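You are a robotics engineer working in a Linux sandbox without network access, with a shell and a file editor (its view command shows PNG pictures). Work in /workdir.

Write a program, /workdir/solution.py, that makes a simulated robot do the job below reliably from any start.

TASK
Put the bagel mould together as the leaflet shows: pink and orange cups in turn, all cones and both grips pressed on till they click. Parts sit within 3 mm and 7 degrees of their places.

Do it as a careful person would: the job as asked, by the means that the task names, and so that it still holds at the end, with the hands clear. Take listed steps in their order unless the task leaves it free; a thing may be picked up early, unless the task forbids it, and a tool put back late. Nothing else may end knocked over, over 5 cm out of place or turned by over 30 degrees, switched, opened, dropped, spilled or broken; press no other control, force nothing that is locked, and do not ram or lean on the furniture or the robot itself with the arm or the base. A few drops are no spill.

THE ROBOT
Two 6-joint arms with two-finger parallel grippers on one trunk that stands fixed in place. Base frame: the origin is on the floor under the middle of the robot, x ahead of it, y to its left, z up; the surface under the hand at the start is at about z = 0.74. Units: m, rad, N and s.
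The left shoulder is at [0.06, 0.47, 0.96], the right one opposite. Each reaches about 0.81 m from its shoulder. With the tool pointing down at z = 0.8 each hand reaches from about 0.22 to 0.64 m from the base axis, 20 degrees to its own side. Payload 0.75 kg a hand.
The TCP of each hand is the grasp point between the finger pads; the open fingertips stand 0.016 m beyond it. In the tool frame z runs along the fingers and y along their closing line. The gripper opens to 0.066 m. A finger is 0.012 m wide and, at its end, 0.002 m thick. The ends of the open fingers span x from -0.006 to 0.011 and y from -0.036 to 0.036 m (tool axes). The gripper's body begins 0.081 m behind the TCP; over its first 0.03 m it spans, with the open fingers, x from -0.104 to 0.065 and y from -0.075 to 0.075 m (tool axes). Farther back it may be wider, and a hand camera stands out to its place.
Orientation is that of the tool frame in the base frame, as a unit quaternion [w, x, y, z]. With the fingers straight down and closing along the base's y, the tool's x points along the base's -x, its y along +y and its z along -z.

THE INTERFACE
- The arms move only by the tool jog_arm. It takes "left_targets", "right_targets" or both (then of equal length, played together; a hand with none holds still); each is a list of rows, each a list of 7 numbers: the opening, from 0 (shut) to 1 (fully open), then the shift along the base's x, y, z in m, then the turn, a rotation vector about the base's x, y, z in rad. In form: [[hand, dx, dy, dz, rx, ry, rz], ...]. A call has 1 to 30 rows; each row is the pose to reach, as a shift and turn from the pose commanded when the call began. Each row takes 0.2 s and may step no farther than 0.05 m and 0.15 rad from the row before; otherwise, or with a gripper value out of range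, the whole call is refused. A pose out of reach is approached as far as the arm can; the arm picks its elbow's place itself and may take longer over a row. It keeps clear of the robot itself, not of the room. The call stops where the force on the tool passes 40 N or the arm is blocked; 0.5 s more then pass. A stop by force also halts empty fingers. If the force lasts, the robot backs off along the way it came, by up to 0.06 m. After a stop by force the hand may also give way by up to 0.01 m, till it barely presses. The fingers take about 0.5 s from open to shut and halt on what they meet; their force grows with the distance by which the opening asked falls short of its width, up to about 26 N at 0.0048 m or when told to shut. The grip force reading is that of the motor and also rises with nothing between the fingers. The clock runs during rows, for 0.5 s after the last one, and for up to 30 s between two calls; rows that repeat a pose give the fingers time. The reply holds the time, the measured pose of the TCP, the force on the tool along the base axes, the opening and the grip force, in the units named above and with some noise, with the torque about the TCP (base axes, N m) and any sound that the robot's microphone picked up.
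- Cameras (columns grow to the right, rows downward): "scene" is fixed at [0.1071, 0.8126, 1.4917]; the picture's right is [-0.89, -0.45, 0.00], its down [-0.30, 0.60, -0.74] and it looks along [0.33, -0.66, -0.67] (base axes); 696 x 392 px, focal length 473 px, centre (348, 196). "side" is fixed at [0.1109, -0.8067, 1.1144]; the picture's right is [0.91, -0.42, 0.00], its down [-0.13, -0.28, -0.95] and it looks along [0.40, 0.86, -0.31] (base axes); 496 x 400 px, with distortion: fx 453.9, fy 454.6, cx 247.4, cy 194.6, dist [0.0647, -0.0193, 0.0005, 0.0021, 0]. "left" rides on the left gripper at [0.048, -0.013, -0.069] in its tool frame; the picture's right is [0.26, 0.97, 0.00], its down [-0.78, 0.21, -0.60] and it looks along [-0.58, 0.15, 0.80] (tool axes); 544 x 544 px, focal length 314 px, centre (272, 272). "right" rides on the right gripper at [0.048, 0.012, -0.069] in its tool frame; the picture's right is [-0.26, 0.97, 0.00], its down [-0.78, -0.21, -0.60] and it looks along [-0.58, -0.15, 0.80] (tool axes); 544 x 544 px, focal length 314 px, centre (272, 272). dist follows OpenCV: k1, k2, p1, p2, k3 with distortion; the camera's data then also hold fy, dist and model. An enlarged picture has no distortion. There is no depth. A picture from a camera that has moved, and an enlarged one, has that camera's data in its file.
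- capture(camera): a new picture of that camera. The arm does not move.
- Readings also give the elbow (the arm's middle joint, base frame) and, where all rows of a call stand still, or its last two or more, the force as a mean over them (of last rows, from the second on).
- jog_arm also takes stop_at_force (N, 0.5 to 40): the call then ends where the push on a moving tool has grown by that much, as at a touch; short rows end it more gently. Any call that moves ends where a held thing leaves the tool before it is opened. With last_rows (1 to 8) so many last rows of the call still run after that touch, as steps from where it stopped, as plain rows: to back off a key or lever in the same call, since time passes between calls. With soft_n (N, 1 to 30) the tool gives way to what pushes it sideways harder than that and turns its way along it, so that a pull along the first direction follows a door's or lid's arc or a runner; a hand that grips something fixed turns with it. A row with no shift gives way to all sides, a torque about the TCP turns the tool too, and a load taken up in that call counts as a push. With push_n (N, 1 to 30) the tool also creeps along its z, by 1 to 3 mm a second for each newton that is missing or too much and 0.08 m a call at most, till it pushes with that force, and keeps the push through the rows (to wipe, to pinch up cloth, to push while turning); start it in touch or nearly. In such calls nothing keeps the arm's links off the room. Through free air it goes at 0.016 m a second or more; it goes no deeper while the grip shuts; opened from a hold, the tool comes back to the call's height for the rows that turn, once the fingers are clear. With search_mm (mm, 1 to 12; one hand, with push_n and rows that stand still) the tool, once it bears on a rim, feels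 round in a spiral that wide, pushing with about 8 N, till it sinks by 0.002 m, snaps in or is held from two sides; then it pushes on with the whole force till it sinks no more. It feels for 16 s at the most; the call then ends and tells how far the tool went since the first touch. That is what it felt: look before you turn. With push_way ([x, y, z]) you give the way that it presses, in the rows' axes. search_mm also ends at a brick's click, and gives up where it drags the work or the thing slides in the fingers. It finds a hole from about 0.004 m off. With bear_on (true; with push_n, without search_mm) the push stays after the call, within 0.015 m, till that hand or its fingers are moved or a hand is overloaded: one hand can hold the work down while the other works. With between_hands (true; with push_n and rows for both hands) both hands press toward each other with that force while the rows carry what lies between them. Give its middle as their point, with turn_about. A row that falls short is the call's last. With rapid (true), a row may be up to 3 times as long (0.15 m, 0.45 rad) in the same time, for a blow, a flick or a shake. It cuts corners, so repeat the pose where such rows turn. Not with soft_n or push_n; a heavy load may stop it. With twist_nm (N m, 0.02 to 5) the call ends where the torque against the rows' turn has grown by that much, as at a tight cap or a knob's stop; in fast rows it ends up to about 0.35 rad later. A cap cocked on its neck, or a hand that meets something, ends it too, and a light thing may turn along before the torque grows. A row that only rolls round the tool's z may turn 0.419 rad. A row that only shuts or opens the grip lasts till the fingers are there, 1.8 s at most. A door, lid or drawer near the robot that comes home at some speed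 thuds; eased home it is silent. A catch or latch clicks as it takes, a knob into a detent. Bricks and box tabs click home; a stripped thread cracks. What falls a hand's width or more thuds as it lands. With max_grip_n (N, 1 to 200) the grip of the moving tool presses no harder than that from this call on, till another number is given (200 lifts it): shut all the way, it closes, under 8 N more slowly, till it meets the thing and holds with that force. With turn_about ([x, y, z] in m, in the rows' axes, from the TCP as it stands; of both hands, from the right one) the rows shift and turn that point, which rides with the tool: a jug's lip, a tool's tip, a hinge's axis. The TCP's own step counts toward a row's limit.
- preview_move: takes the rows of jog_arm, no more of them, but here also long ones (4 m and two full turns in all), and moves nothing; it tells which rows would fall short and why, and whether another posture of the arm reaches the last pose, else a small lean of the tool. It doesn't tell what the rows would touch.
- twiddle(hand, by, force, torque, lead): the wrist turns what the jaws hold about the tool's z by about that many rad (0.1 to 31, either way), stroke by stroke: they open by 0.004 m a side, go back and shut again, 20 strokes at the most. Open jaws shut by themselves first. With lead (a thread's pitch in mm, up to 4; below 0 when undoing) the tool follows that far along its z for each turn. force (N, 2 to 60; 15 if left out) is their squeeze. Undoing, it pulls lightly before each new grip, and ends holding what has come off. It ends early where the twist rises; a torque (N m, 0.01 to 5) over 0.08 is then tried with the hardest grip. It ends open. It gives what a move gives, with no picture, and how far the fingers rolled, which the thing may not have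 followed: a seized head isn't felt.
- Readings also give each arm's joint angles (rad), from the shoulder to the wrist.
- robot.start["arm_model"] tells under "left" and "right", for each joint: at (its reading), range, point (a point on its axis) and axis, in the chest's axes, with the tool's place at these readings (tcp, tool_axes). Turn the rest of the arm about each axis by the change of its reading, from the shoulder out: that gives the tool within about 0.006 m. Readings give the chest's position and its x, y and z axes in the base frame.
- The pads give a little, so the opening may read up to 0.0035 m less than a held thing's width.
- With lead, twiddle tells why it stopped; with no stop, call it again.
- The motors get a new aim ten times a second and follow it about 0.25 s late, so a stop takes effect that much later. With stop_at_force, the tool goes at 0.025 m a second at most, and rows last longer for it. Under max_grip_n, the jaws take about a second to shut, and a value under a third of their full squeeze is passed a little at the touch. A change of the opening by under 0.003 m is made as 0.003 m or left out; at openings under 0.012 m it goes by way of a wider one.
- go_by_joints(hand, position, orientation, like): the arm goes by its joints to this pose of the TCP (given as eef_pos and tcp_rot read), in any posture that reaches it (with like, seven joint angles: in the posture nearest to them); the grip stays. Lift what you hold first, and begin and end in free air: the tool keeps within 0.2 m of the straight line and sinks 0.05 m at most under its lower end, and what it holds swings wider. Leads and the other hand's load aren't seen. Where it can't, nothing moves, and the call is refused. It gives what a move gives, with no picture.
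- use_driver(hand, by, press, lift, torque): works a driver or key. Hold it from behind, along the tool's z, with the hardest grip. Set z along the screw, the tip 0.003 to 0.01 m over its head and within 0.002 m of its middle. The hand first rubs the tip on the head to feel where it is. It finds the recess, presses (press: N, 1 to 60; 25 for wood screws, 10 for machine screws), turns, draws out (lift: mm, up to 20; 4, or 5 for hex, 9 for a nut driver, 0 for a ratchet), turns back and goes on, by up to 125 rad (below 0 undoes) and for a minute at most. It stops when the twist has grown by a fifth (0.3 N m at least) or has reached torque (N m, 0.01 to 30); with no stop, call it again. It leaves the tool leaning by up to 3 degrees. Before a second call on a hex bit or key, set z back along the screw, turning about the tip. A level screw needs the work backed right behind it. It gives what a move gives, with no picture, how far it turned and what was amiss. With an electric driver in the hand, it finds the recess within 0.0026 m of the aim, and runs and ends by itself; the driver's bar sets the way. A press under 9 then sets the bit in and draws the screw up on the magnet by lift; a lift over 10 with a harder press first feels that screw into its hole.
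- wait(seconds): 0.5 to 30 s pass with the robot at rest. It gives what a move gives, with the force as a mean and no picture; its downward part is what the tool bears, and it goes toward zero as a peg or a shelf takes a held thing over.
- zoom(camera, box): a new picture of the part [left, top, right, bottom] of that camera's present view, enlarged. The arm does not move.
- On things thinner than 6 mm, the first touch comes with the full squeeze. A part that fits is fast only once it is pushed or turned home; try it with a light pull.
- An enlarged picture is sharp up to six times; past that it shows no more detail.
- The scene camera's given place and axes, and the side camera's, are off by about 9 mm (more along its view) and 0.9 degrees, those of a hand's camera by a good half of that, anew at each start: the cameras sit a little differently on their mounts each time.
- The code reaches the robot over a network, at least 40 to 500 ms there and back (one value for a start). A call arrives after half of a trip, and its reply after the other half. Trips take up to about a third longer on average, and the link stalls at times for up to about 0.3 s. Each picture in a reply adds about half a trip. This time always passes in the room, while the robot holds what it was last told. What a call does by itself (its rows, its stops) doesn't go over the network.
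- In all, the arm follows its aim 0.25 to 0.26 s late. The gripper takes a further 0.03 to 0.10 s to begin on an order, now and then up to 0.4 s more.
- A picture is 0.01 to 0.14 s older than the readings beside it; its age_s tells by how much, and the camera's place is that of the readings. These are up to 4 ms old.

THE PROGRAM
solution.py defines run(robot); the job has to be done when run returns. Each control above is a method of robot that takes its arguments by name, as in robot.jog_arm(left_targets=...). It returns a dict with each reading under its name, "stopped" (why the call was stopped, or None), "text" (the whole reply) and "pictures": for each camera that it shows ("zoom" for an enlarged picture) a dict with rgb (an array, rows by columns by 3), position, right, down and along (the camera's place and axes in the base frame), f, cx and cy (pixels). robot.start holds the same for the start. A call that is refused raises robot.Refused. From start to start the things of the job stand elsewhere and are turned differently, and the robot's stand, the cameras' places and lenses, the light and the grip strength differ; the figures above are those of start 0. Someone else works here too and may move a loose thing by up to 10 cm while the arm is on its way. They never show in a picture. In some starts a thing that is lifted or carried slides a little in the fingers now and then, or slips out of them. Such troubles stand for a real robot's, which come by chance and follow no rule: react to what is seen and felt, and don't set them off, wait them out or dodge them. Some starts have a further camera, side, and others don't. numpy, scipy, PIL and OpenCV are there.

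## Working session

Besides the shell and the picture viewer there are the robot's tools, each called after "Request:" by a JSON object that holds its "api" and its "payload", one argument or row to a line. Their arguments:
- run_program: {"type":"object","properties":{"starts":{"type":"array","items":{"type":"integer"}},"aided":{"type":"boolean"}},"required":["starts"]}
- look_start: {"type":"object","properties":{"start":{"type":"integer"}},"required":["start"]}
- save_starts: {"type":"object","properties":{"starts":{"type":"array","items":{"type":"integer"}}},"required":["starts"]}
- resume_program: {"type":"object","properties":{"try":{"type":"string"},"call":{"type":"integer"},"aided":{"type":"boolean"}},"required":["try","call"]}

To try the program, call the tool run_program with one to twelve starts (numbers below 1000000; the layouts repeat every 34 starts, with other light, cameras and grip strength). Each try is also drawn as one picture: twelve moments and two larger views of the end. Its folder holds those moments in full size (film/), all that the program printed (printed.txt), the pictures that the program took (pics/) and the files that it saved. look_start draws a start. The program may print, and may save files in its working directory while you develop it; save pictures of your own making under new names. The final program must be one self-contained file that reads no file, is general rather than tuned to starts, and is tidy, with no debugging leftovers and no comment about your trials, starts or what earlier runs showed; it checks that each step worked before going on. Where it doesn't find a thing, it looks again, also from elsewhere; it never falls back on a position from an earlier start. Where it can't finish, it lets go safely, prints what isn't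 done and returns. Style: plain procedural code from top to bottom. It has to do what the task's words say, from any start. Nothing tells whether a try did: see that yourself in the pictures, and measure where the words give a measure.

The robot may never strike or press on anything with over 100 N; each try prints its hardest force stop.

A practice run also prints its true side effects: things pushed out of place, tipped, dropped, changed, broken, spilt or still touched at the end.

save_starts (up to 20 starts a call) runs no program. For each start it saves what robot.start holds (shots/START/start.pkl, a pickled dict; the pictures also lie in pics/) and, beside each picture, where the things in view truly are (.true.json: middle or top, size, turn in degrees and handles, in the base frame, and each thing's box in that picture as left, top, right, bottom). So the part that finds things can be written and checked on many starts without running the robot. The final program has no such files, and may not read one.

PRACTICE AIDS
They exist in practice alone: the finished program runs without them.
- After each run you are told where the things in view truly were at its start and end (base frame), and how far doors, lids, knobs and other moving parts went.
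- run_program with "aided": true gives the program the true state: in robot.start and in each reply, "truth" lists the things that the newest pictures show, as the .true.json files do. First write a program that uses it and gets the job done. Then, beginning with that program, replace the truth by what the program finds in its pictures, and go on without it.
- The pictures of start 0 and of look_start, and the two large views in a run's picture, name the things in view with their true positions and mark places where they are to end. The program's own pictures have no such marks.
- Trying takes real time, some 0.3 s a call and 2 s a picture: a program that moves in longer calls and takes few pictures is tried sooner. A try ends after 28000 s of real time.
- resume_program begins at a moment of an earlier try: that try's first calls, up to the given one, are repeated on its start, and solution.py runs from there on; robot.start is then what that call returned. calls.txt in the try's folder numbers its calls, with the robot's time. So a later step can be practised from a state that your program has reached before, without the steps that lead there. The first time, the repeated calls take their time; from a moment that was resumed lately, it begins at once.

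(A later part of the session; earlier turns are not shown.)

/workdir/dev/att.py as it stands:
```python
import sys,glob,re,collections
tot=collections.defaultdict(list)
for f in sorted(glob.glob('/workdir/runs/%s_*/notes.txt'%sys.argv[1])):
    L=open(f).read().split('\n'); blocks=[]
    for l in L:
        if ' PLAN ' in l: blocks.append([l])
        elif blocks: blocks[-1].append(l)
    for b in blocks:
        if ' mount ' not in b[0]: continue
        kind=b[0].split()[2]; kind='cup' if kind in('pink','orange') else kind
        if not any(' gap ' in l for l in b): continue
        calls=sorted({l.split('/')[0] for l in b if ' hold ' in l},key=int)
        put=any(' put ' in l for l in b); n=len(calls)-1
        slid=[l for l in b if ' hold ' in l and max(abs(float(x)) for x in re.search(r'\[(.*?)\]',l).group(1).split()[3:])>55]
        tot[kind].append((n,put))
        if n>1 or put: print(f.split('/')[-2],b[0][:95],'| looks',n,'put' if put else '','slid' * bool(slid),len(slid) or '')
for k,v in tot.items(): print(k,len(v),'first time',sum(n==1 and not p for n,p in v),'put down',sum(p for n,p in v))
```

```bash
cd /workdir/dev; cat p3_find.py
```

```text
# ---------------------------------------------------------------- finding things

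def largest_patch(mask, radius):
    _, labels, stats, _ = cv2.connectedComponentsWithStats(cv2.morphologyEx(mask.astype(np.uint8), cv2.MORPH_OPEN, disc(radius)))
    return (labels == 1 + stats[1:, cv2.CC_STAT_AREA].argmax()).astype(np.uint8) if len(stats) > 1 else labels.astype(np.uint8)


def map_room(views):
    """Maps the table's top, and the leaflet as a steep slope that begins at its foot."""
    bare, bright = np.zeros((2,) + GRID.shape[:2])
    for view in views:
        light = over_table(view, "frame")
        green = greenness(cv2.blur(view["rgb"].astype(np.float32), (5, 5))) > 0.5 * greenness(table_colour(view))
        bare += from_above(view, np.where(green & (abs(light) < 0.6), 1.0, -0.5), TABLE, 12)
        white = (light > 0.6) & (feature(view, "red") < 0.067) & (things_mask(view, [world["frame"]], 8) == 0)
        bright += from_above(view, np.where(white, 1.0, -0.5), TABLE, 12)
    top = largest_patch(bare > 0, 0.012)
    world["table"] = cv2.fillConvexPoly(top, cv2.convexHull(cv2.findNonZero(top)), 1)
    leaflet = largest_patch((bright > 0) & (GRID[..., 0] > 0.55) & (world["table"] > 0), 0.012)
    depth = np.cumsum(np.maximum.accumulate(leaflet, axis=1), axis=1) * CELL
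    world["room"] = np.maximum(cv2.dilate((TABLE + np.minimum(3.0 * depth, 0.3)).astype(np.float32), disc(0.012)), ROBOT_STAND)


def placed_parts():
    return [seat["part"] for seat in world["seats"] if seat["part"] is not None]


def part_mask(view, shape):
    red = feature(view, "red") > 0.067
    if shape == "cone":
        others = things_mask(view, [world["frame"]] + placed_parts(), 5) | cv2.dilate(red.astype(np.uint8), np.ones((5, 5)))
        return (over_table(view, shape) > 0.6) & (others == 0)
    return red if shape == "cup" else feature(view, "teal") > 0.17


def blobs(view, mask, shape):
    """The middle and the bearing of each patch on the table that is about as large as such a part."""
    shrink, least, most = {"cup": (0.014, 4e-4, 4e-3), "cone": (0.002, 1e-4, 1.2e-3), "grip": (0.004, 3e-4, 2.5e-3)}[shape]
    plan = (from_above(view, mask, TABLE + 0.012, 2) > 0.5).astype(np.uint8)
    plan = cv2.erode(cv2.morphologyEx(plan, cv2.MORPH_CLOSE, disc(shrink / 3)), disc(shrink))
    _, labels, stats, _ = cv2.connectedComponentsWithStats(plan)
    for label in np.flatnonzero((stats[:, cv2.CC_STAT_AREA] * CELL ** 2 > least) & (stats[:, cv2.CC_STAT_AREA] * CELL ** 2 < most)):
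        points = GRID[labels == label]
        spot = points.mean(0)
        if height_under(world["table"], spot + lathe((0.012, 0.0))).all() and height_under(world["room"], spot) < TABLE + 0.05:
            yield spot, bearing(np.linalg.eigh(np.cov(points[:, :2].T))[1][:, 1])


def spans_for(view, pose, slack):
    """Search widths in pixels, from this many metres down to the finest."""
    return np.round(np.geomspace(np.clip(slack * view["f"] / pose[0][2], 3, 30), 2, 5))


def fit_part(view, shape, pose, spread, slack, hidden, axes=np.eye(3), pieces=None, start=None):
    """Fits a part's outline near a pose; spread tells how far it may be off, along and about the axes."""
    camera, pivot = camera_pose(view), MIDDLE[shape] * pose[1][:, 2]

    def moved(x):
        turned = turn(axes @ x[3:])
        return pose[0] + axes @ x[:3] + pivot - turned @ pivot, turned @ pose[1]

    layer = feature(view, shape), hidden, lambda seen: silhouette(view, seen, pieces or SOLIDS[shape])
    fit = fit_outline(view, [layer], lambda x: seen_from(camera, moved(x)), spread, spans_for(view, seen_from(camera, pose), slack), start)
    return dict(fit, pose=moved(fit["x"]))


def find_parts(view, shape, mask):
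    """The parts of one shape that lie or stand on the table in this picture."""
    hidden, found = things_mask(view, in_hand(view)), []
    for spot, yaw in blobs(view, mask, shape):
        if any(length(spot[:2] - middle(part)[:2]) < 0.025 for part in placed_parts()):
            continue
        attitudes = [about_z(yaw)] + ([about_z(yaw) @ LYING, about_z(yaw + np.pi) @ LYING] if shape == "cone" else [])
        fit = max((fit_part(view, shape, resting(shape, spot, axes), [0.006, 0.006, 0.002, 1e-4, 1e-4, 0.3], 0.005, hidden)
                   for axes in attitudes), key=lambda fit: fit["share"])
        if fit["share"] > 0.5 and fit["sight"] > 0.55:
            part = {"kind": shape, "pose": fit["pose"], "view": view["number"],
                    "merit": fit["share"] * fit["sight"] - 0.6 * length(spot + TABLE * UP - camera_pose(view)[0])}
            if shape == "cup":
                _, g, b = np.median(sample(view["rgb"], base_pixels(view, lathe((0.02, 0.02)) + fit["pose"][0])[None])[0], axis=0)
                part["kind"] = "pink" if b > 0.85 * g else "orange"
            found.append(part)
    return found


def forget(part):
    world["parts"] = [other for other in world["parts"] if other is not part]


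def note_parts(view, wanted=None):
    """Brings the list of loose parts up to date with a picture; the wanted one always takes the new pose."""
    hidden = things_mask(view, [world["frame"]] + placed_parts() + in_hand(view), 10).astype(np.float32)
    for shape in MIDDLE:
        mask = part_mask(view, shape) & (things_mask(view, in_hand(view), 8) == 0)
        for part in [part for part in world["parts"] if SHAPE[part["kind"]] == shape]:
            spots = base_pixels(view, middle(part) + lathe((0.003, 0.0), (0.008, 0.0)))
            if not sample(hidden, spots, 1.0).any() and not sample(mask.astype(np.float32), spots).any():
                forget(part)
        for new in find_parts(view, shape, mask):
            old = next((part for part in world["parts"] if SHAPE[part["kind"]] == shape
                        and length(middle(part)[:2] - middle(new)[:2]) < (0.02 if shape == "cone" else 0.03)), None)
            if old is None:
                world["parts"].append(dict(new, failures=[]))
            elif old is wanted or new["merit"] > old["merit"]:
                old.update(new)


def seat_pose(seat):
    return carried(world["frame"]["pose"], (seat["place"], seat["axes"]))


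def shift_frame(pose):
    """Notes a new pose of the frame; what sits in it goes along."""
    for part in placed_parts():
        part["pose"] = carried(pose, seen_from(world["frame"]["pose"], part["pose"]))
    world["frame"]["pose"] = pose


def note_frame(view):
    """Finds the frame anew in a picture from above. False if it does not show."""
    old = world["frame"]["pose"]
    sighted = sight_frame(view, old, 0.25) or spot_frame(view, 0.25)
    if sighted is None:
        return False
    place, axes = level_pose(carried(camera_pose(view), sighted))
    shift_frame((place, axes if axes[:, 0] @ old[1][:, 0] > 0 else axes @ about_z(np.pi)))
    return True


def in_hand(view):
    """The held part, as a list of none or one."""
    arm = arms[view["hand"]]
    return [] if arm["held"] is None else [dict(arm["held"], pose=carried(tool_pose(view["hand"], view["q"]), arm["hold"]))]


def track_frame(view, pivot):
    """Refits the frame's pose close up, as it shows around the pivot. False if it is not there."""
    camera, (place, axes) = camera_pose(view), level_pose(world["frame"]["pose"])

    def moved(x):
        return pivot + x[:3] + turn(x[3:]) @ (place - pivot), turn(x[3:]) @ axes

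    lines = frame_lines(seen_from(camera, (place, axes)))
    lines = lines[length(lines[:, 0] @ axes.T + place - pivot) < 0.16]
    layers = [(feature(view, "frame"), things_mask(view, world["parts"] + placed_parts() + in_hand(view), 6), lambda _: lines)]
    cups = [seat["part"] for seat in world["seats"] if seat["part"] is not None and SHAPE[seat["kind"]] == "cup"]
    near = [piece + seat["place"] for seat in world["seats"] for piece in CUP_TOP
            if any(seat["part"] is cup for cup in cups) and length(seat_pose(seat)[0] - pivot) < 0.14]
    if near:
        others = [part for part in world["parts"] + placed_parts() + in_hand(view) if not any(part is cup for cup in cups)]
        rims = silhouette(view, seen_from(camera, (place, axes)), near, 36)
        layers.append((feature(view, "cup"), things_mask(view, others, 6), lambda _: rims))
    fit = fit_outline(view, layers, lambda x: seen_from(camera, moved(x)), [0.005, 0.005, 0.002, 0.005, 0.005, 0.03], (18, 11, 6, 4, 3, 2))
    note("frame", fit["x"] * 1000, fit["share"], fit["count"])
    if fit["share"] < 0.45 or fit["count"] < 12:
        return False
    shift_frame(moved(fit["x"]))
    return True


def track_hold(view):
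    """Refits how the held part sits in the fingers. False if it does not show there."""
    arm, tool, part = arms[view["hand"]], tool_pose(view["hand"], view["q"]), in_hand(view)[0]
    squash = max(0.0, 1 - (view["gap"] + 0.0007) / arm["grasp"]["style"]["width"]) * (part["kind"] != "cone")
    shape, hidden, across = SHAPE[part["kind"]], finger_mask(view, 3), arm["hold"][1][1]
    pieces = [piece - squash * np.outer(piece @ across, across) for piece in SOLIDS[shape]]
    fit = fit_part(view, shape, part["pose"], [0.003, 0.0005, 0.002, 0.01, 0.02, 0.01], 0.005, hidden, tool[1], pieces)
    if fit["share"] < 0.8:
        tilts, swing = ((0,), [0.005, 0.01, 0.005]) if shape == "cup" else ((0, -0.3, 0.3), [0.04, 0.15, 0.08])
        slides = [(x, 0, z, 0, tilt, 0) for x in (0, -0.005, 0.005) for z in (0, 0.006) for tilt in tilts]
        slid = max((fit_part(view, shape, part["pose"], [0.005, 0.001, 0.005] + swing, 0.004, hidden, tool[1], pieces, slide)
                    for slide in slides), key=lambda fit: fit["count"] * (1 - 0.3 * abs(fit["x"][4])))
        note("slid?", slid["x"] * 1000, slid["share"], slid["count"] / (fit["count"] + 0.1))
        fit = slid if slid["share"] > fit["share"] + 0.1 and slid["count"] > fit["count"] else fit
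    note("hold", fit["x"] * 1000, fit["share"], fit["sight"])
    if fit["share"] < 0.4:
        return False
    arm["hold"] = seen_from(tool, fit["pose"])
    return True


def track_cup(view, seat):
    """Refits the cup that a cone's seat lies in. False if it is not there."""
    cup = seat["cup"]["part"]
    hidden = things_mask(view, [part for part in placed_parts() if part is not cup] + in_hand(view), 3)
    fit = fit_part(view, "cup", seat_pose(seat["cup"]), [0.003, 0.003, 0.0015, 0.005, 0.005, 1e-4], 0.005, hidden, pieces=CUP_TOP)
    note("cup", fit["x"] * 1000, fit["share"], fit["sight"])
    if fit["share"] < 0.45:
        return False
    cup["pose"] = fit["pose"]
    seat["place"] = seen_from(world["frame"]["pose"], carried(fit["pose"], (CUP_FLOOR * UP, np.eye(3))))[0]
    return True


def sits_well(view, seat):
    """Whether the picture shows the seat's part in its place; None if the seat is hidden."""
    shape, pose = SHAPE[seat["kind"]], seat_pose(seat)
    if shape == "cone":
        spots = base_pixels(view, lathe((0.003, CONE_HEIGHT - 0.004)) + pose[0])
        if sample(things_mask(view, in_hand(view)).astype(np.float32), spots, 1.0).any():
            return None
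        note("sits cone", np.median(sample(feature(view, "red"), spots)) * 100, np.median(sample(over_table(view, "cone"), spots)))
        return bool(np.median(sample(feature(view, "red"), spots)) < 0.055 and np.median(sample(over_table(view, "cone"), spots)) > 0.4)
    others = [part for part in placed_parts() if part is not seat["part"] and (shape == "cup" or part["kind"] != "cone")]
    hidden = things_mask(view, others + in_hand(view), 3)
    if (sample(hidden.astype(np.float32), base_pixels(view, solids(seat)[0] @ pose[1].T + pose[0]), 1.0) > 0).mean() > 0.5:
        return None
    fit = fit_part(view, shape, pose, [0.003, 0.003, 0.002, 0.06, 0.06, 0.06], 0.004, hidden, pieces=CUP_TOP if shape == "cup" else None)
    note("sits", shape, fit["x"] * 1000, fit["share"], fit["sight"])
    return bool(fit["share"] > 0.55 and length(fit["x"][:3]) < 0.005 and length(fit["x"][3:]) < 0.13)
```

```bash
cd /workdir/dev; cat p4_plan.py
```

```text
# ---------------------------------------------------------------- keeping clear

BODY = np.array([(x, y, -0.075) for x in (-0.022, 0.022) for y in np.linspace(-0.075, 0.075, 11)]
                + [(x, y, z) for y in (-0.026, -0.009, 0.009, 0.026)
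                   for x, z in ((0.038, -0.07), (0.055, -0.071), (0.066, -0.083), (0.066, -0.11), (-0.04, -0.08), (-0.06, -0.082),
                                (-0.08, -0.086), (-0.107, -0.096), (-0.107, -0.135))]
                + list(lathe((0.05, -0.15), (0.05, -0.22))[::5]))
FINGER = np.vstack([np.linspace(tip, root, 8) for tip, root in (
    ((0.005, 0, 0), (0.02, 0.005, -0.065)), ((0.005, 0.002, 0), (0.02, 0.028, -0.065)),
    ((-0.005, 0, 0), (-0.032, 0.005, -0.065)), ((-0.005, 0.002, 0), (-0.032, 0.028, -0.065)))]) + TIP
TRAVEL_HEIGHT = TABLE + 0.052
PARKED = np.array([0.0, -0.2, 1.95, 0.0, 1.35, 0.0])


def finger_points(gap):
    finger = FINGER + [0.0, gap / 2, 0.0]
    return np.vstack([finger, finger * [1, -1, 1]])


def disc(radius):
    return cv2.getStructuringElement(cv2.MORPH_ELLIPSE, (2 * int(round(radius / CELL)) + 1,) * 2)


def all_but(*skip):
    return [thing for thing in [world["frame"]] + world["parts"] + placed_parts() if not any(thing is other for other in skip)]


def tops_of(things, margin):
    """The height of these things on the level grid, each wider by the margin."""
    tops = np.full(GRID.shape[:2], TABLE, np.float32)
    pieces = [piece @ thing["pose"][1].T + thing["pose"][0] for thing in things for piece in solids(thing)]
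    for piece in sorted(pieces, key=lambda piece: piece[:, 2].max()):
        cv2.fillConvexPoly(tops, cv2.convexHull(np.round(cell_of(piece)).astype(np.int32)), float(piece[:, 2].max()))
    return cv2.dilate(tops, disc(margin))


def heights(things, margin):
    return np.maximum(tops_of(things, margin), world["room"])


def height_maps(things):
    """The heights with the margin that must be kept, and with the one that is better kept."""
    return heights(things, 0.004), heights(things, 0.014)


def height_under(tops, points):
    cells = np.clip(np.round(cell_of(points)).astype(int), 0, [tops.shape[1] - 1, tops.shape[0] - 1])
    return tops[cells[..., 1], cells[..., 0]]


def clearance(tops, pose, points):
    placed = points @ pose[1].T + pose[0]
    return (placed[:, 2] - height_under(tops, placed)).min()


def folds_in(q):
    """Whether the bracket on the hand would come near the forearm."""
    bracket = about_y(q[4]) @ about_z(q[5]) @ np.array([[-0.107, -0.107], [-0.024, 0.024], [0.062, 0.062]])
    return bool(((bracket[2] < 0.03) & (length(bracket[:2].T) < 0.05)).any())


def strain(q):
    """How near a posture is to the ends of the joints' ranges."""
    ease = np.minimum(q - JOINT_LOW, JOINT_HIGH - q) / [0.1, 0.25, 0.35, 1.2, 0.4, 0.3]
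    return (np.maximum(1 - ease, 0) ** 2).sum()


def posture(hand, pose, gap, tops, room=-0.002, slack=0.0):
    """The readings for a tool pose, or None if it is out of reach or touches something."""
    q = joints_for(hand, *pose, slack)
    if q is None or folds_in(q + arms[hand]["offsets"]):
        return None
    return q if min(clearance(tops, pose, finger_points(gap)), clearance(tops, pose, BODY) - 0.008) > room else None


def moving_points(hand):
    arm = arms[hand]
    points = [finger_points(max(arm["gap"], arm["opening"])), BODY]
    if arm["held"] is not None:
        points += [piece[::4] @ arm["hold"][1].T + arm["hold"][0] for piece in solids(arm["held"])]
    return np.vstack(points)


def raised(hand, q, points):
    """The posture straight above this one in which the hand and its load clear all parts."""
    place, axes = tool_pose(hand, q)
    lift = TRAVEL_HEIGHT - (points @ axes[2] + place[2]).min()
    above = joints_for(hand, place + lift * UP, axes, slack=0.2) if lift > 0.002 else q
    return q - [0, lift / 0.5, 0, 0, 0, 0] if above is None else above


def cross(hand, goal):
    """Up, across and down to a posture."""
    points, tops = moving_points(hand), np.maximum(heights(all_but(), 0.01), TRAVEL_HEIGHT - 0.018)
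    start, end = raised(hand, arms[hand]["q"], points), raised(hand, goal, points)

    def headroom(path):
        return min(-1.0 if folds_in(q) else clearance(tops, tool_pose(hand, q), points)
                   for a, b in zip(path, path[1:]) for q in np.linspace(a, b, int(abs(b - a).max() / 0.05) + 3)[1:-1])

    paths = [[start, end]]
    for lift in (0.05, 0.12, 0.25, 0.45):
        over, tucked = lift * np.array([0, -1, 0, 0, 0, 0]), lift * np.array([0, -2, 1, 0, -0.3, 0])
        paths += [[start, (start + end) / 2 + over, end], [start, 0.85 * start + 0.15 * end + over, 0.15 * start + 0.85 * end + over, end],
                  [start, start + tucked, end + tucked, end]]
    path = next((path for path in paths if headroom(path) > 0.008), None) or max(paths, key=headroom)
    path = [arms[hand]["q"]] + path + [goal]
    return drive(hand, [b for a, b in zip(path, path[1:]) if abs(b - a).max() > 1e-6] or [goal])


def park(hand):
    return abs(arms[hand]["q"] - PARKED).max() < 0.1 or cross(hand, PARKED)


def travel(hand, goal):
    """Goes to a posture, with the other arm out of the way."""
    return park(OTHER[hand]) and cross(hand, goal)


# ---------------------------------------------------------------- looking

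ROUND = np.radians(np.arange(0, 360, 15))


def viewing_postures(hand, point, distances, backs=(0.0,)):
    """Postures whose camera has the point just beyond the fingertips, at one of these distances."""
    tops, postures = np.maximum(heights(all_but(), 0.02), TABLE + 0.05), []
    toward, ray = about_z(bearing(point - shoulder(hand)))[:, 0], np.array([-np.sin(0.28), -0.1 * SIDE[hand], np.cos(0.28)])
    for axes in (tool_axes(heading, lean) for heading in ROUND[::2] for lean in (-0.3, -0.05, 0.2, 0.45, 0.7)):
        places = [point - back * toward - axes @ (MOUNT_PLACE[hand] + distance * ray) for back in backs for distance in distances]
        postures += [q for q in (posture(hand, (place, axes), FULL_GAP, tops, 0.015) for place in places) if q is not None][:1]
    return postures


def overviews(hand):
    """Pictures down on this arm's half of the table, from the outside in."""
    s = SIDE[hand]
    arms[hand]["opening"] = FULL_GAP
    for x, y, heading, lean in ((0.46, 0.40, -1.57, 0.6), (0.46, 0.47, 1.57, 0.6), (0.47, 0.15, 1.57, 0.6), (0.42, 0.12, -0.1, 0.8)):
        axes = tool_axes(s * heading, lean)
        q = joints_for(hand, np.array([x, -s * y, 1.15]) - axes @ MOUNT_PLACE[hand], axes, slack=0.1)
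        if q is not None and travel(hand, q):
            yield take_view(hand)


def frame_views(hand, count):
    """Pictures of the frame with the wrist turned in ways that differ as much as can be."""
    postures, chosen = viewing_postures(hand, world["frame"]["pose"][0], (0.22, 0.27), (0.0, 0.05)), []
    for _ in range(min(count, len(postures))):
        chosen.append(max(postures, key=lambda q: min([length((q - other) * [1, 1, 1, 1, 1.5, 0.4]) for other in chosen] + [9.0]) - 0.3 * strain(q)))
    chosen.sort(key=lambda q: -(q[3] + q[5]) * np.sign(arms[hand]["q"][5]))
    return [take_view(hand) for q in chosen if travel(hand, q)]


def looks_at(point):
    """Pictures of a place from above with each free hand, and then of the whole table."""
    hands = sorted((hand for hand in SIDE if arms[hand]["held"] is None), key=lambda hand: length(point - shoulder(hand)))
    for hand in hands:
        postures = viewing_postures(hand, point, (0.27, 0.22), (0.0, 0.05, 0.1))
        q = min(postures, key=lambda q: strain(q) + 0.1 * abs(q[5]) + 5 * length((tool_pose(hand, q)[0] - point)[:2]), default=None)
        arms[hand]["opening"] = FULL_GAP
        if q is not None and travel(hand, q):
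            yield take_view(hand)
    for hand in hands:
        yield from overviews(hand)


# ---------------------------------------------------------------- planning grasps

LEANS = (0.25, 0.0, 0.45, 0.62, -0.3, -0.55)
SKEWS = (0.0, 0.22, -0.22, 0.44, -0.44)
HOVER = 0.045
NO_WAY = {"cost": np.inf}


def cheapest(ways):
    return min(ways, key=lambda way: way["cost"], default=NO_WAY)


def possible(way):
    return way["cost"] < np.inf


def upright(part):
    return part["pose"][1][2, 2] > 0.9


def styles(part):
    """The ways to hold a part: where along its axis, across what width, with which headings, lean and skew.

    With a skew the fingers come down at an angle to the part and swing it round as they shut.
    """
    shape, axes = SHAPE[part["kind"]], part["pose"][1]
    if shape == "grip":
        yaw = bearing(axes[:, 0]) + np.array([0.0, np.pi])
        kinds = [(0.009, 0.02, yaw, LEANS[:-1], SKEWS, 0.0), (0.009, 0.02, yaw, (-0.55, 0.72, -0.8), SKEWS, 1.0),
                 (0.009, 0.06, yaw + np.pi / 2, LEANS + (0.72, -0.8), (0.0,), 6.0)]
    elif upright(part):
        kinds = [(0.0238, 0.058, ROUND, LEANS + (0.72,), (0.0,), 0.0) if shape == "cup" else (0.027, 0.0135, ROUND, LEANS, (0.0,), 0.0)]
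    else:
        yaw = bearing(axes[:, 2])
        kinds = [(0.025, 0.0135, [yaw + np.pi], (0.5, 0.6, 0.7, 0.25, -0.3, -0.6, -0.72, -0.78, -0.85), SKEWS, 0.0),
                 (0.025, 0.0135, [yaw], (-0.7, -0.78, -0.85, -0.3, 0.25, 0.5, 0.72), SKEWS, 0.0),
                 (0.0175, 0.035, [yaw + np.pi / 2, yaw - np.pi / 2], (0.25, 0.55, 0.73, -0.5, -0.6, -0.68, -0.78, -0.85), SKEWS[:3], 2.0),
                 (0.0175, 0.0135, [yaw, yaw + np.pi], (0.55, 0.73, -0.5, -0.6, -0.68, -0.78), (0.66, -0.66, 0.9, -0.9, 1.1, -1.1), 0.0)]
    return [{"along": along, "width": width, "gap": min(width + 0.022 + 0.025 * abs(skew), FULL_GAP), "headings": headings,
             "lean": lean, "skew": skew, "cost": cost + (lean - 0.2) ** 2 + 8 * abs(skew), "name": (width, lean, skew)}
            for along, width, headings, leans, skews, cost in kinds for lean in leans for skew in skews]


def grasp_pose(part, style, heading):
    """The tool pose whose fingertips reach a little below the point that they pinch."""
    lean, axes = style["lean"], tool_axes(heading, style["lean"])
    beyond = (0.006 - 0.005 * abs(np.sin(lean))) / np.cos(lean)
    return part["pose"][0] + style["along"] * part["pose"][1][:, 2] + beyond * axes[:, 2] - axes @ TIP, axes


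def ease(hand, pose, gap, maps, slack=0.0):
    """What it costs to come down to a tool pose."""
    q = posture(hand, pose, gap, maps[0], -0.002 - slack / 25, slack)
    above = None if q is None else joints_for(hand, pose[0] + HOVER * UP, pose[1], slack=0.1 + slack)
    if above is None or abs(above - q).max() > 0.5:
        return np.inf
    return strain(q) + 0.04 * abs(q - arms[hand]["q"]).max() + (posture(hand, pose, gap, maps[1]) is None)


def best_grasp(hand, part, style, maps, slack=0.0):
    """The easiest heading for a style; what has failed on this part before costs more."""
    poses = [grasp_pose(part, style, heading + style["skew"]) for heading in style["headings"]]
    costs = [ease(hand, pose, style["gap"], maps, slack) for pose in poses]
    best = int(np.argmin(costs))
    heading = style["headings"][best]
    return {"cost": costs[best] + style["cost"] + 0.7 * part.get("failures", []).count((hand, style["name"])), "hand": hand, "part": part,
            "style": style, "heading": heading, "pose": poses[best], "hold": seen_from(grasp_pose(part, style, heading), part["pose"])}


def grasps(part, maps):
    hands = [hand for hand in SIDE if length(middle(part)[:2] - shoulder(hand)[:2]) < 0.78]
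    ways = [best_grasp(hand, part, style, maps) for hand in hands for style in styles(part)]
    return sorted(filter(possible, ways), key=lambda way: way["cost"])


def holding(hold, pose):
    """The tool pose that gives the held thing this pose."""
    axes = pose[1] @ hold[1].T
    return pose[0] - axes @ hold[0], axes


def release_gap(grasp):
    return min(grasp["style"]["width"] + 0.012, FULL_GAP)


def best_setting(grasp, poses, maps, slack=0.0):
    return cheapest({"cost": ease(grasp["hand"], holding(grasp["hold"], pose), release_gap(grasp), maps, slack), "pose": pose} for pose in poses)


def seat_poses(seat):
    place, axes = seat_pose(seat)
    return [(place, axes @ about_z(spin)) for spin in ((0.0, np.pi) if seat["kind"] == "grip" else ROUND)]


def seat_maps(seat, *skip):
    return height_maps(all_but(*skip, seat["cup"]["part"] if seat["kind"] == "cone" else None))


def standing_axes(hold):
    """How a part held like this is best stood on the table; None if it would fall over."""
    fingers = hold[1][2]
    lean = np.arccos(np.clip(-fingers[2], -1, 1))
    tilt = max(lean - (0.68 if hold[1][0, 2] > 0 else 0.82), 0.0)
    axis = np.cross(UP, fingers)
    return turn(tilt * axis / (length(axis) + 1e-9)) if tilt < 0.36 else None


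def table_poses(grasp, spot, stand):
    shape = SHAPE[grasp["part"]["kind"]]
    axes = standing_axes(grasp["hold"]) if stand else grasp["part"]["pose"][1]
    return [] if axes is None else [resting(shape, spot, about_z(spin) @ axes) for spin in ROUND]


def elbow_room(part):
    """For each place on the table, the gap that would be left around the part there."""
    bare = (cv2.erode(world["table"], disc(0.02)) > 0) & (heights(all_but(part), 0.002) < TABLE + 0.001) & (world["reserved"] == 0)
    return cv2.distanceTransform(bare.astype(np.uint8), cv2.DIST_L2, 5) * CELL - (0.016 if part["kind"] == "cone" else 0.033)


def free_spots(part, hands, toward):
    """Bare places on the table, the handiest for these arms first."""
    spots, room, chosen = GRID[::10, ::10], elbow_room(part)[::10, ::10], []
    cost = sum(((length(spots[..., :2] - shoulder(hand)[:2]) - 0.5) / 0.12) ** 2 for hand in hands)
    cost = cost + 25 * np.maximum(0.045 - room, 0) + 2 * length(spots[..., :2] - toward[:2])
    for spot in spots[room > 0.013][np.argsort(cost[room > 0.013])]:
        if len(chosen) < 12 and all(length(spot - other) > 0.035 for other in chosen):
            chosen.append(spot)
    return chosen


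# ---------------------------------------------------------------- planning the next step

def plan_mount(part, seat, maps, known):
    """The best way to take a part straight to its seat; known keeps the seat's maps and the costs found there."""
    ways = []
    for grasp in grasps(part, maps) if upright(part) else []:
        key = grasp["hand"], grasp["style"]["name"]
        if key not in known:
            known[key] = best_setting(grasp, seat_poses(seat), known["maps"])["cost"]
        ways += [] if grasp["style"]["skew"] else [dict(grasp, cost=grasp["cost"] + known[key], spot=None)]
    return cheapest(ways)


def plan_move(part, stand, takers, toward, worth):
    """The best way to move a part on the table; worth(part, maps) is what remains to do from there."""
    maps, ways, round_base = height_maps(all_but(part)), [], stand and part["kind"] != "grip"
    options = [grasp for grasp in grasps(part, maps) if not stand or standing_axes(grasp["hold"]) is not None]
    for hand in {grasp["hand"]: None for grasp in options}:
        for spot in free_spots(part, [hand] + takers, toward):
            for grasp in [grasp for grasp in options if grasp["hand"] == hand][:3]:
                poses = table_poses(grasp, spot, stand)
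                tilt = np.arccos(min(poses[0][1][2, 2], 1.0)) if stand else 0.0
                for choice in [poses] if round_base else [[pose] for pose in poses[::2]]:
                    setting = best_setting(grasp, choice, maps)
                    ways.append(dict(grasp, cost=grasp["cost"] + setting["cost"] + 4 * tilt, spot=spot, stand=stand, goal=setting["pose"]))
    best, known = NO_WAY, {}
    for way in sorted(filter(possible, ways), key=lambda way: way["cost"])[:60]:
        if way["cost"] >= best["cost"]:
            break
        axes = np.eye(3) if round_base else way["goal"][1]
        key = tuple(np.round(np.r_[way["spot"], axes.ravel()], 2))
        if key not in known:
            known[key] = worth(dict(part, pose=resting(SHAPE[part["kind"]], way["spot"], axes)), maps)
        best = cheapest([best, dict(way, cost=way["cost"] + known[key])])
    return best


def cost_to_stand(part, maps):
    return cheapest(grasp for grasp in grasps(part, maps) if standing_axes(grasp["hold"]) is not None)["cost"]


def plan_aside(part):
    """The best way to bring a part to a free and handy place, upright if that can be done at once."""
    way = plan_move(part, True, [], middle(part), cost_to_stand)
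    return way if way["cost"] < 6.0 or upright(part) else cheapest([way, plan_move(part, False, [], middle(part), cost_to_stand)])


def plan_step(seat, parts):
    """The next thing to do toward filling a seat: mount a part, stand it where it can be mounted, or turn it first."""
    known, place = {"maps": seat_maps(seat)}, seat_pose(seat)[0]
    parts = sorted(parts, key=lambda part: length(middle(part) - place) - upright(part) + 0.1 * len(part["failures"]))
    direct = cheapest(plan_mount(part, seat, height_maps(all_but(part)), known) for part in parts)
    if direct["cost"] < 2.5:
        return direct
    taker, ways = min(SIDE, key=lambda hand: length(place - shoulder(hand))), [dict(direct, cost=direct["cost"] - 1.5)]
    for part in parts:
        ways.append(plan_move(part, True, [taker], place, lambda moved, maps: plan_mount(moved, seat, maps, known)["cost"]))
        if cheapest(ways)["cost"] < 3.5:
            break
    if cheapest(ways)["cost"] > 4.5:
        turnings = [plan_move(part, False, [], place, cost_to_stand) for part in parts if not upright(part)]
        ways += [dict(way, cost=way["cost"] + 3.0) for way in turnings]
    return cheapest(ways)


def plan_unblocking(part):
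    """The best way to move aside a loose part that keeps the hand from this one."""
    grasp = cheapest(grasps(part, height_maps(all_but(*world["parts"]))))
    if not possible(grasp):
        return NO_WAY
    blockers = [other for other in world["parts"] if other is not part
                and posture(grasp["hand"], grasp["pose"], grasp["style"]["gap"], tops_of([other], 0.008)) is None]
    points = np.vstack([BODY, finger_points(FULL_GAP)]) @ grasp["pose"][1].T + grasp["pose"][0]
    cv2.fillConvexPoly(world["reserved"], cv2.convexHull(np.round(cell_of(points[points[:, 2] < TRAVEL_HEIGHT])).astype(np.int32)), 1)
    return cheapest(plan_aside(other) for other in blockers)


# ---------------------------------------------------------------- planning a place for the frame

def mould_at(pose):
    """The finished mould, were the frame to lie like this."""
    return [{"kind": "frame", "pose": pose}] + [{"kind": seat["kind"], "pose": carried(pose, (seat["place"], seat["axes"]))} for seat in world["seats"]]


def within_reach(pose, limit):
    """Whether every empty seat could be filled at no more than this cost with the frame in this pose."""
    parts = [part for part, seat in zip(mould_at(pose)[1:], world["seats"]) if seat["part"] is None and SHAPE[seat["kind"]] != "cup"]
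    spans = [min(length((part["pose"][0] - shoulder(hand))[:2]) for hand in SIDE) for part in parts]
    return max(spans, default=0.0) < 0.71 and all(cheapest(grasps(parts[i], [world["room"]] * 2))["cost"] < limit for i in np.argsort(spans)[::-1])


def hindrance(pose, part):
    """How much harder the mould as it is now, in this pose, would make it to take a part."""
    things = mould_at(pose)
    maps = height_maps(things[:1] + [thing for thing, seat in zip(things[1:], world["seats"]) if seat["part"] is not None])
    free = cheapest(grasps(part, [world["room"]] * 2))
    return cheapest(grasps(part, maps))["cost"] - free["cost"] if possible(free) else 0.0


def handles():
    """Where the frame can be pinched: on the web between two empty holes, or on a bare rib."""
    empty = [seat["place"] * [1, 1, 0] for seat in world["seats"] if seat["part"] is None and seat["kind"] != "cone"]
    holes = [place for place in empty if abs(place[1]) > 0.01]
    webs = [((a + b) / 2 - 0.0015 * UP, bearing(b - a), 0.025, 0.0) for i, a in enumerate(holes) for b in holes[:i] if length(b - a) < 0.09]
    for place, across, width, cost in webs + [(rib + 0.008 * UP, 0.0, 0.004, 2.0) for rib in empty if abs(rib[1]) < 0.01]:
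        pose = carried(world["frame"]["pose"], (place, about_z(across)))
        for lean in (0.25, 0.0, 0.45, -0.3, -0.55):
            yield {"kind": "frame", "pose": pose}, {"along": 0.0, "width": width, "gap": width + 0.022, "lean": lean, "skew": 0.0, "name": None,
                                                    "headings": bearing(pose[1][:, 1]) + np.array([0.0, np.pi]), "cost": cost + 5 * length(place)}


def frame_path(goal):
    start = world["frame"]["pose"]
    return [nudged(start, share * pose_miss(start, goal)) for share in np.linspace(0, 1, 6)]


def plan_drag(hemmed):
    """The least shift of the frame that frees these parts and has all seats well within reach, and where to take hold for it."""
    start, maps = world["frame"]["pose"], [world["room"]] * 2
    free = (cv2.erode(world["table"], disc(0.01)) > 0) & (world["room"] < TABLE + 0.02)
    rim = np.vstack(SOLIDS["frame"][:2])[::5]
    spots = np.array([middle(part) for part in world["parts"]] + [np.zeros(3)])

    def cost(goal):
        local = abs((spots - goal[0]) @ goal[1])
        in_way = ((local[:, 0] < 0.18) & (local[:, 1] < 0.125)).sum()
        return length(pose_miss(start, goal) * [20, 20, 0, 0, 0, 3]) + 0.3 * in_way

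    goals = [nudged(start, np.array([x, y, 0, 0, 0, yaw])) for x in np.arange(-0.12, 0.061, 0.015) for y in np.arange(-0.12, 0.121, 0.03)
             for yaw in np.radians([0, -13, 13, -26, 26, -45, 45])]
    holds = [best_grasp(hand, handle, style, maps) for handle, style in handles() for hand in SIDE]
    holds = [dict(grasp, hold=seen_from(grasp["pose"], start)) for grasp in holds if possible(grasp)]
    for goal in sorted(goals, key=cost):
        if height_under(free, rim @ goal[1].T + goal[0]).all() and within_reach(goal, 0.6) and all(hindrance(goal, part) < 2 for part in hemmed):
            way = cheapest(dict(grasp, cost=grasp["cost"] + best_setting(grasp, [goal], maps)["cost"], goal=goal) for grasp in holds)
            if possible(way):
                return way
    return NO_WAY
```

```bash
cd /workdir/dev; python3 att.py 012; ls ../runs/012_start19 | head -20; cat x9.py; cat x6.py
```

```text
012_start1 87/173s PLAN pink left [414.5 214.9] (0.058, 0.25, 0.0) 0.06 mount [428.6 71.7] | looks 2   
012_start1 515/786s PLAN grip right [349.5 -268.3] (0.02, 0.0, 0.0) 1.12 mount [487.0 -153.8] | looks 3   
012_start11 133/301s PLAN pink left [520.9 430.7] (0.058, 0.62, 0.0) 0.41 mount [503.8 -25.2] | looks 2 put  
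012_start11 176/381s PLAN orange right [375.1 -49.7] (0.058, 0.25, 0.0) 0.11 mount [606.3 -181.1] | looks 2   
012_start11 249/502s PLAN orange right [380.0 -20.0] (0.058, 0.25, 0.0) 0.14 mount [513.6 -107.1] | looks 2   
012_start11 296/584s PLAN cone right [600.0 -320.0] (0.0135, 0.25, 0.0) 0.14 mount [605.9 -179.7] | looks 2   
012_start11 387/755s PLAN cone right [540.0 -300.0] (0.0135, 0.62, 0.0) 0.99 mount [586.8 -13.9] | looks 2   
012_start11 556/1058s PLAN cone right [580.0 -340.0] (0.0135, 0.45, 0.0) 0.16 mount [501.5 -24.4] | looks 3   
012_start11 593/1112s PLAN grip right [353.3 -311.5] (0.02, 0.25, 0.0) 1.12 mount [570.9 -248.8] | looks 6   
012_start11 668/1241s PLAN grip left [380.3 42.4] (0.02, 0.62, 0.0) 1.50 mount [538.5 44.8] | looks 6   
012_start16 479/844s PLAN grip right [377.4 -358.5] (0.02, 0.25, 0.0) 1.12 mount [510.4 -85.8] | looks 6   
012_start17 174/283s PLAN orange right [340.0 -40.0] (0.058, 0.25, 0.0) 0.12 mount [547.9 -163.4] | looks 2   
012_start17 245/394s PLAN cone right [380.0 -40.0] (0.0135, 0.62, 0.0) 0.39 mount [549.0 3.2] | looks 2   
012_start17 292/456s PLAN cone right [560.0 -360.0] (0.0135, 0.45, 0.0) 0.17 mount [549.7 -78.0] | looks 2   
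012_start19 284/458s PLAN cone right [560.0 -380.0] (0.0135, 0.45, 0.0) 0.17 mount [540.8 -72.7] | looks 20 put slid 2
012_start21 131/236s PLAN orange right [380.0 -20.0] (0.058, 0.62, 0.0) 0.36 mount [582.9 -68.6] | looks 2   
012_start21 233/384s PLAN cone right [600.0 -440.0] (0.0135, 0.62, 0.0) 0.35 mount [584.1 -67.6] | looks 6   
012_start21 356/566s PLAN cone left [380.0 -40.0] (0.0135, 0.45, 0.0) 0.24 mount [577.6 96.6] | looks 3   
012_start22 215/388s PLAN cone left [540.0 240.0] (0.0135, 0.45, 0.0) 0.18 mount [584.0 86.4] | looks 3  slid 1
012_start22 329/568s PLAN cone right [560.0 -520.0] (0.0135, 0.45, 0.0) 0.17 mount [564.7 -80.9] | looks 3   
012_start22 472/810s PLAN cone right [340.0 -80.0] (0.0135, 0.45, 0.0) 0.16 mount [489.4 12.1] | looks 3   
012_start4 66/180s PLAN pink left [330.6 471.5] (0.058, 0.25, 0.0) 0.09 mount [449.3 62.0] | looks 2   
012_start4 359/702s PLAN cone right [300.0 -80.0] (0.0135, 0.25, 0.0) 0.11 mount [323.9 19.8] | looks 2   
012_start4 557/1055s PLAN grip left [321.2 -120.7] (0.02, 0.45, 0.0) 1.28 mount [341.1 251.2] | looks 2   
012_start5 157/294s PLAN orange right [327.6 126.5] (0.058, 0.45, 0.0) 0.38 mount [571.5 -113.4] | looks 2   
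012_start5 494/772s PLAN grip right [344.9 -89.1] (0.02, 0.0, 0.0) 1.14 mount [543.1 -183.2] | looks 11   
012_start58 83/178s PLAN pink left [564.1 232.7] (0.058, 0.72, 0.0) 1.03 mount [472.0 -110.7] | looks 2   
012_start58 187/327s PLAN orange left [315.7 182.8] (0.058, 0.45, 0.0) 0.16 mount [466.6 -26.5] | looks 2   
012_start58 501/778s PLAN grip right [423.3 -522.6] (0.02, 0.0, 0.0) 1.12 mount [517.6 -172.4] | looks 5   
012_start8 67/150s PLAN pink left [632.2 293.2] (0.058, 0.62, 0.0) 0.28 mount [480.5 -51.4] | looks 3 put  
012_start8 278/467s PLAN cone left [320.0 60.0] (0.0135, 0.62, 0.0) 0.34 mount [560.6 36.0] | looks 2   
012_start8 334/549s PLAN cone left [380.0 -20.0] (0.0135, 0.25, 0.0) 0.19 mount [556.7 119.6] | looks 2   
012_start8 388/632s PLAN cone right [480.0 -200.0] (0.0135, 0.25, 0.0) 0.09 mount [477.9 -48.9] | looks 9  slid 1
012_start9 263/421s PLAN cone right [360.0 -60.0] (0.0135, 0.62, 0.0) 0.52 mount [583.0 -23.6] | looks 2   
012_start9 426/666s PLAN cone right [460.0 -240.0] (0.0135, 0.45, 0.0) 0.16 mount [499.3 -12.9] | looks 2   
012_start9 525/797s PLAN grip right [305.8 -195.6] (0.02, 0.0, 0.0) 1.12 mount [517.9 -166.0] | looks 10   
cup 74 first time 63 put down 2
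cone 73 first time 56 put down 1
grip 24 first time 16 put down 0
calls.txt
film
film.png
hang.txt
log.pkl
notes.txt
pics
printed.txt
solution.py
start.pkl
exec(open('x6.py').read().split('for n,cs')[0])
for n,cs in eval(sys.argv[1]):
    rp=replay(n)
    for c in cs:
        s=[s for s in rp['snaps'] if s['call']==c][0]; v=restore(rp,s); arm=arms[v['hand']]; k=3; cam=camera_pose(v)
        im=cv2.resize(v['rgb'][:,:,::-1],None,fx=k,fy=k,interpolation=cv2.INTER_CUBIC)
        h=in_hand(v)[0]; dots(v,seen_from(cam,h['pose']),solids(h),im,k,(0,0,255))
        track_hold(v); h=in_hand(v)[0]
        dots(v,seen_from(cam,h['pose']),solids(h),im,k,(0,255,0))
        u=((base_pixels(v,middle(h)))*k).astype(int); ims.append(im[max(u[1]-300,0):u[1]+300,u[0]-300:u[0]+300])
mont(ims,'/workdir/v/a.jpg',3,440)
exec(open('lab.py').read())
ims=[]
def dots(v,pose,L,im,k,col):
    L=silhouette(v,pose,L) if isinstance(L,list) else L
    for u in (line_normals(v,pose,L)[0]+.5)*k-.5:
        if abs(u).max()<5000: cv2.circle(im,tuple(np.round(u*16).astype(int)),24,col,-1,cv2.LINE_AA,4)
for n,cs in eval(sys.argv[1]):
    rp=replay(n)
    for c in cs:
        s=[s for s in rp['snaps'] if s['call']==c][0]; v=restore(rp,s); arm=arms[v['hand']]
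        track_hold(v); h=in_hand(v)[0]
        seat=min((x for x in world['seats'] if x['part'] is None and x['kind']==h['kind']),key=lambda x:length(seat_pose(x)[0]-h['pose'][0]))
        print(n,c,sight_seat(v,seat),NOTES[-1]); cam=camera_pose(v); k=2
        im=cv2.resize(v['rgb'][:,:,::-1],None,fx=k,fy=k,interpolation=cv2.INTER_CUBIC)
        dots(v,seen_from(cam,h['pose']),solids(h),im,k,(0,255,255))
        fp=seen_from(cam,world['frame']['pose'])
        dots(v,fp,frame_lines(fp),im,k,(0,0,255))
        dots(v,fp,[SOLIDS['frame'][2]],im,k,(255,0,255));dots(v,fp,[SOLIDS['frame'][3]],im,k,(255,0,255))
        for x in world['seats']:
            if x['part'] is not None and SHAPE[x['kind']]=='cup': dots(v,seen_from(cam,x['part']['pose'] if seat.get('cup') is x else seat_pose(x)),CUP_TOP,im,k,(255,0,0))
        ims.append(im[:760,100:860] if v['hand']=='left' else im[:760,228:988])
mont(ims,'/workdir/v/a.jpg',2,760)
```

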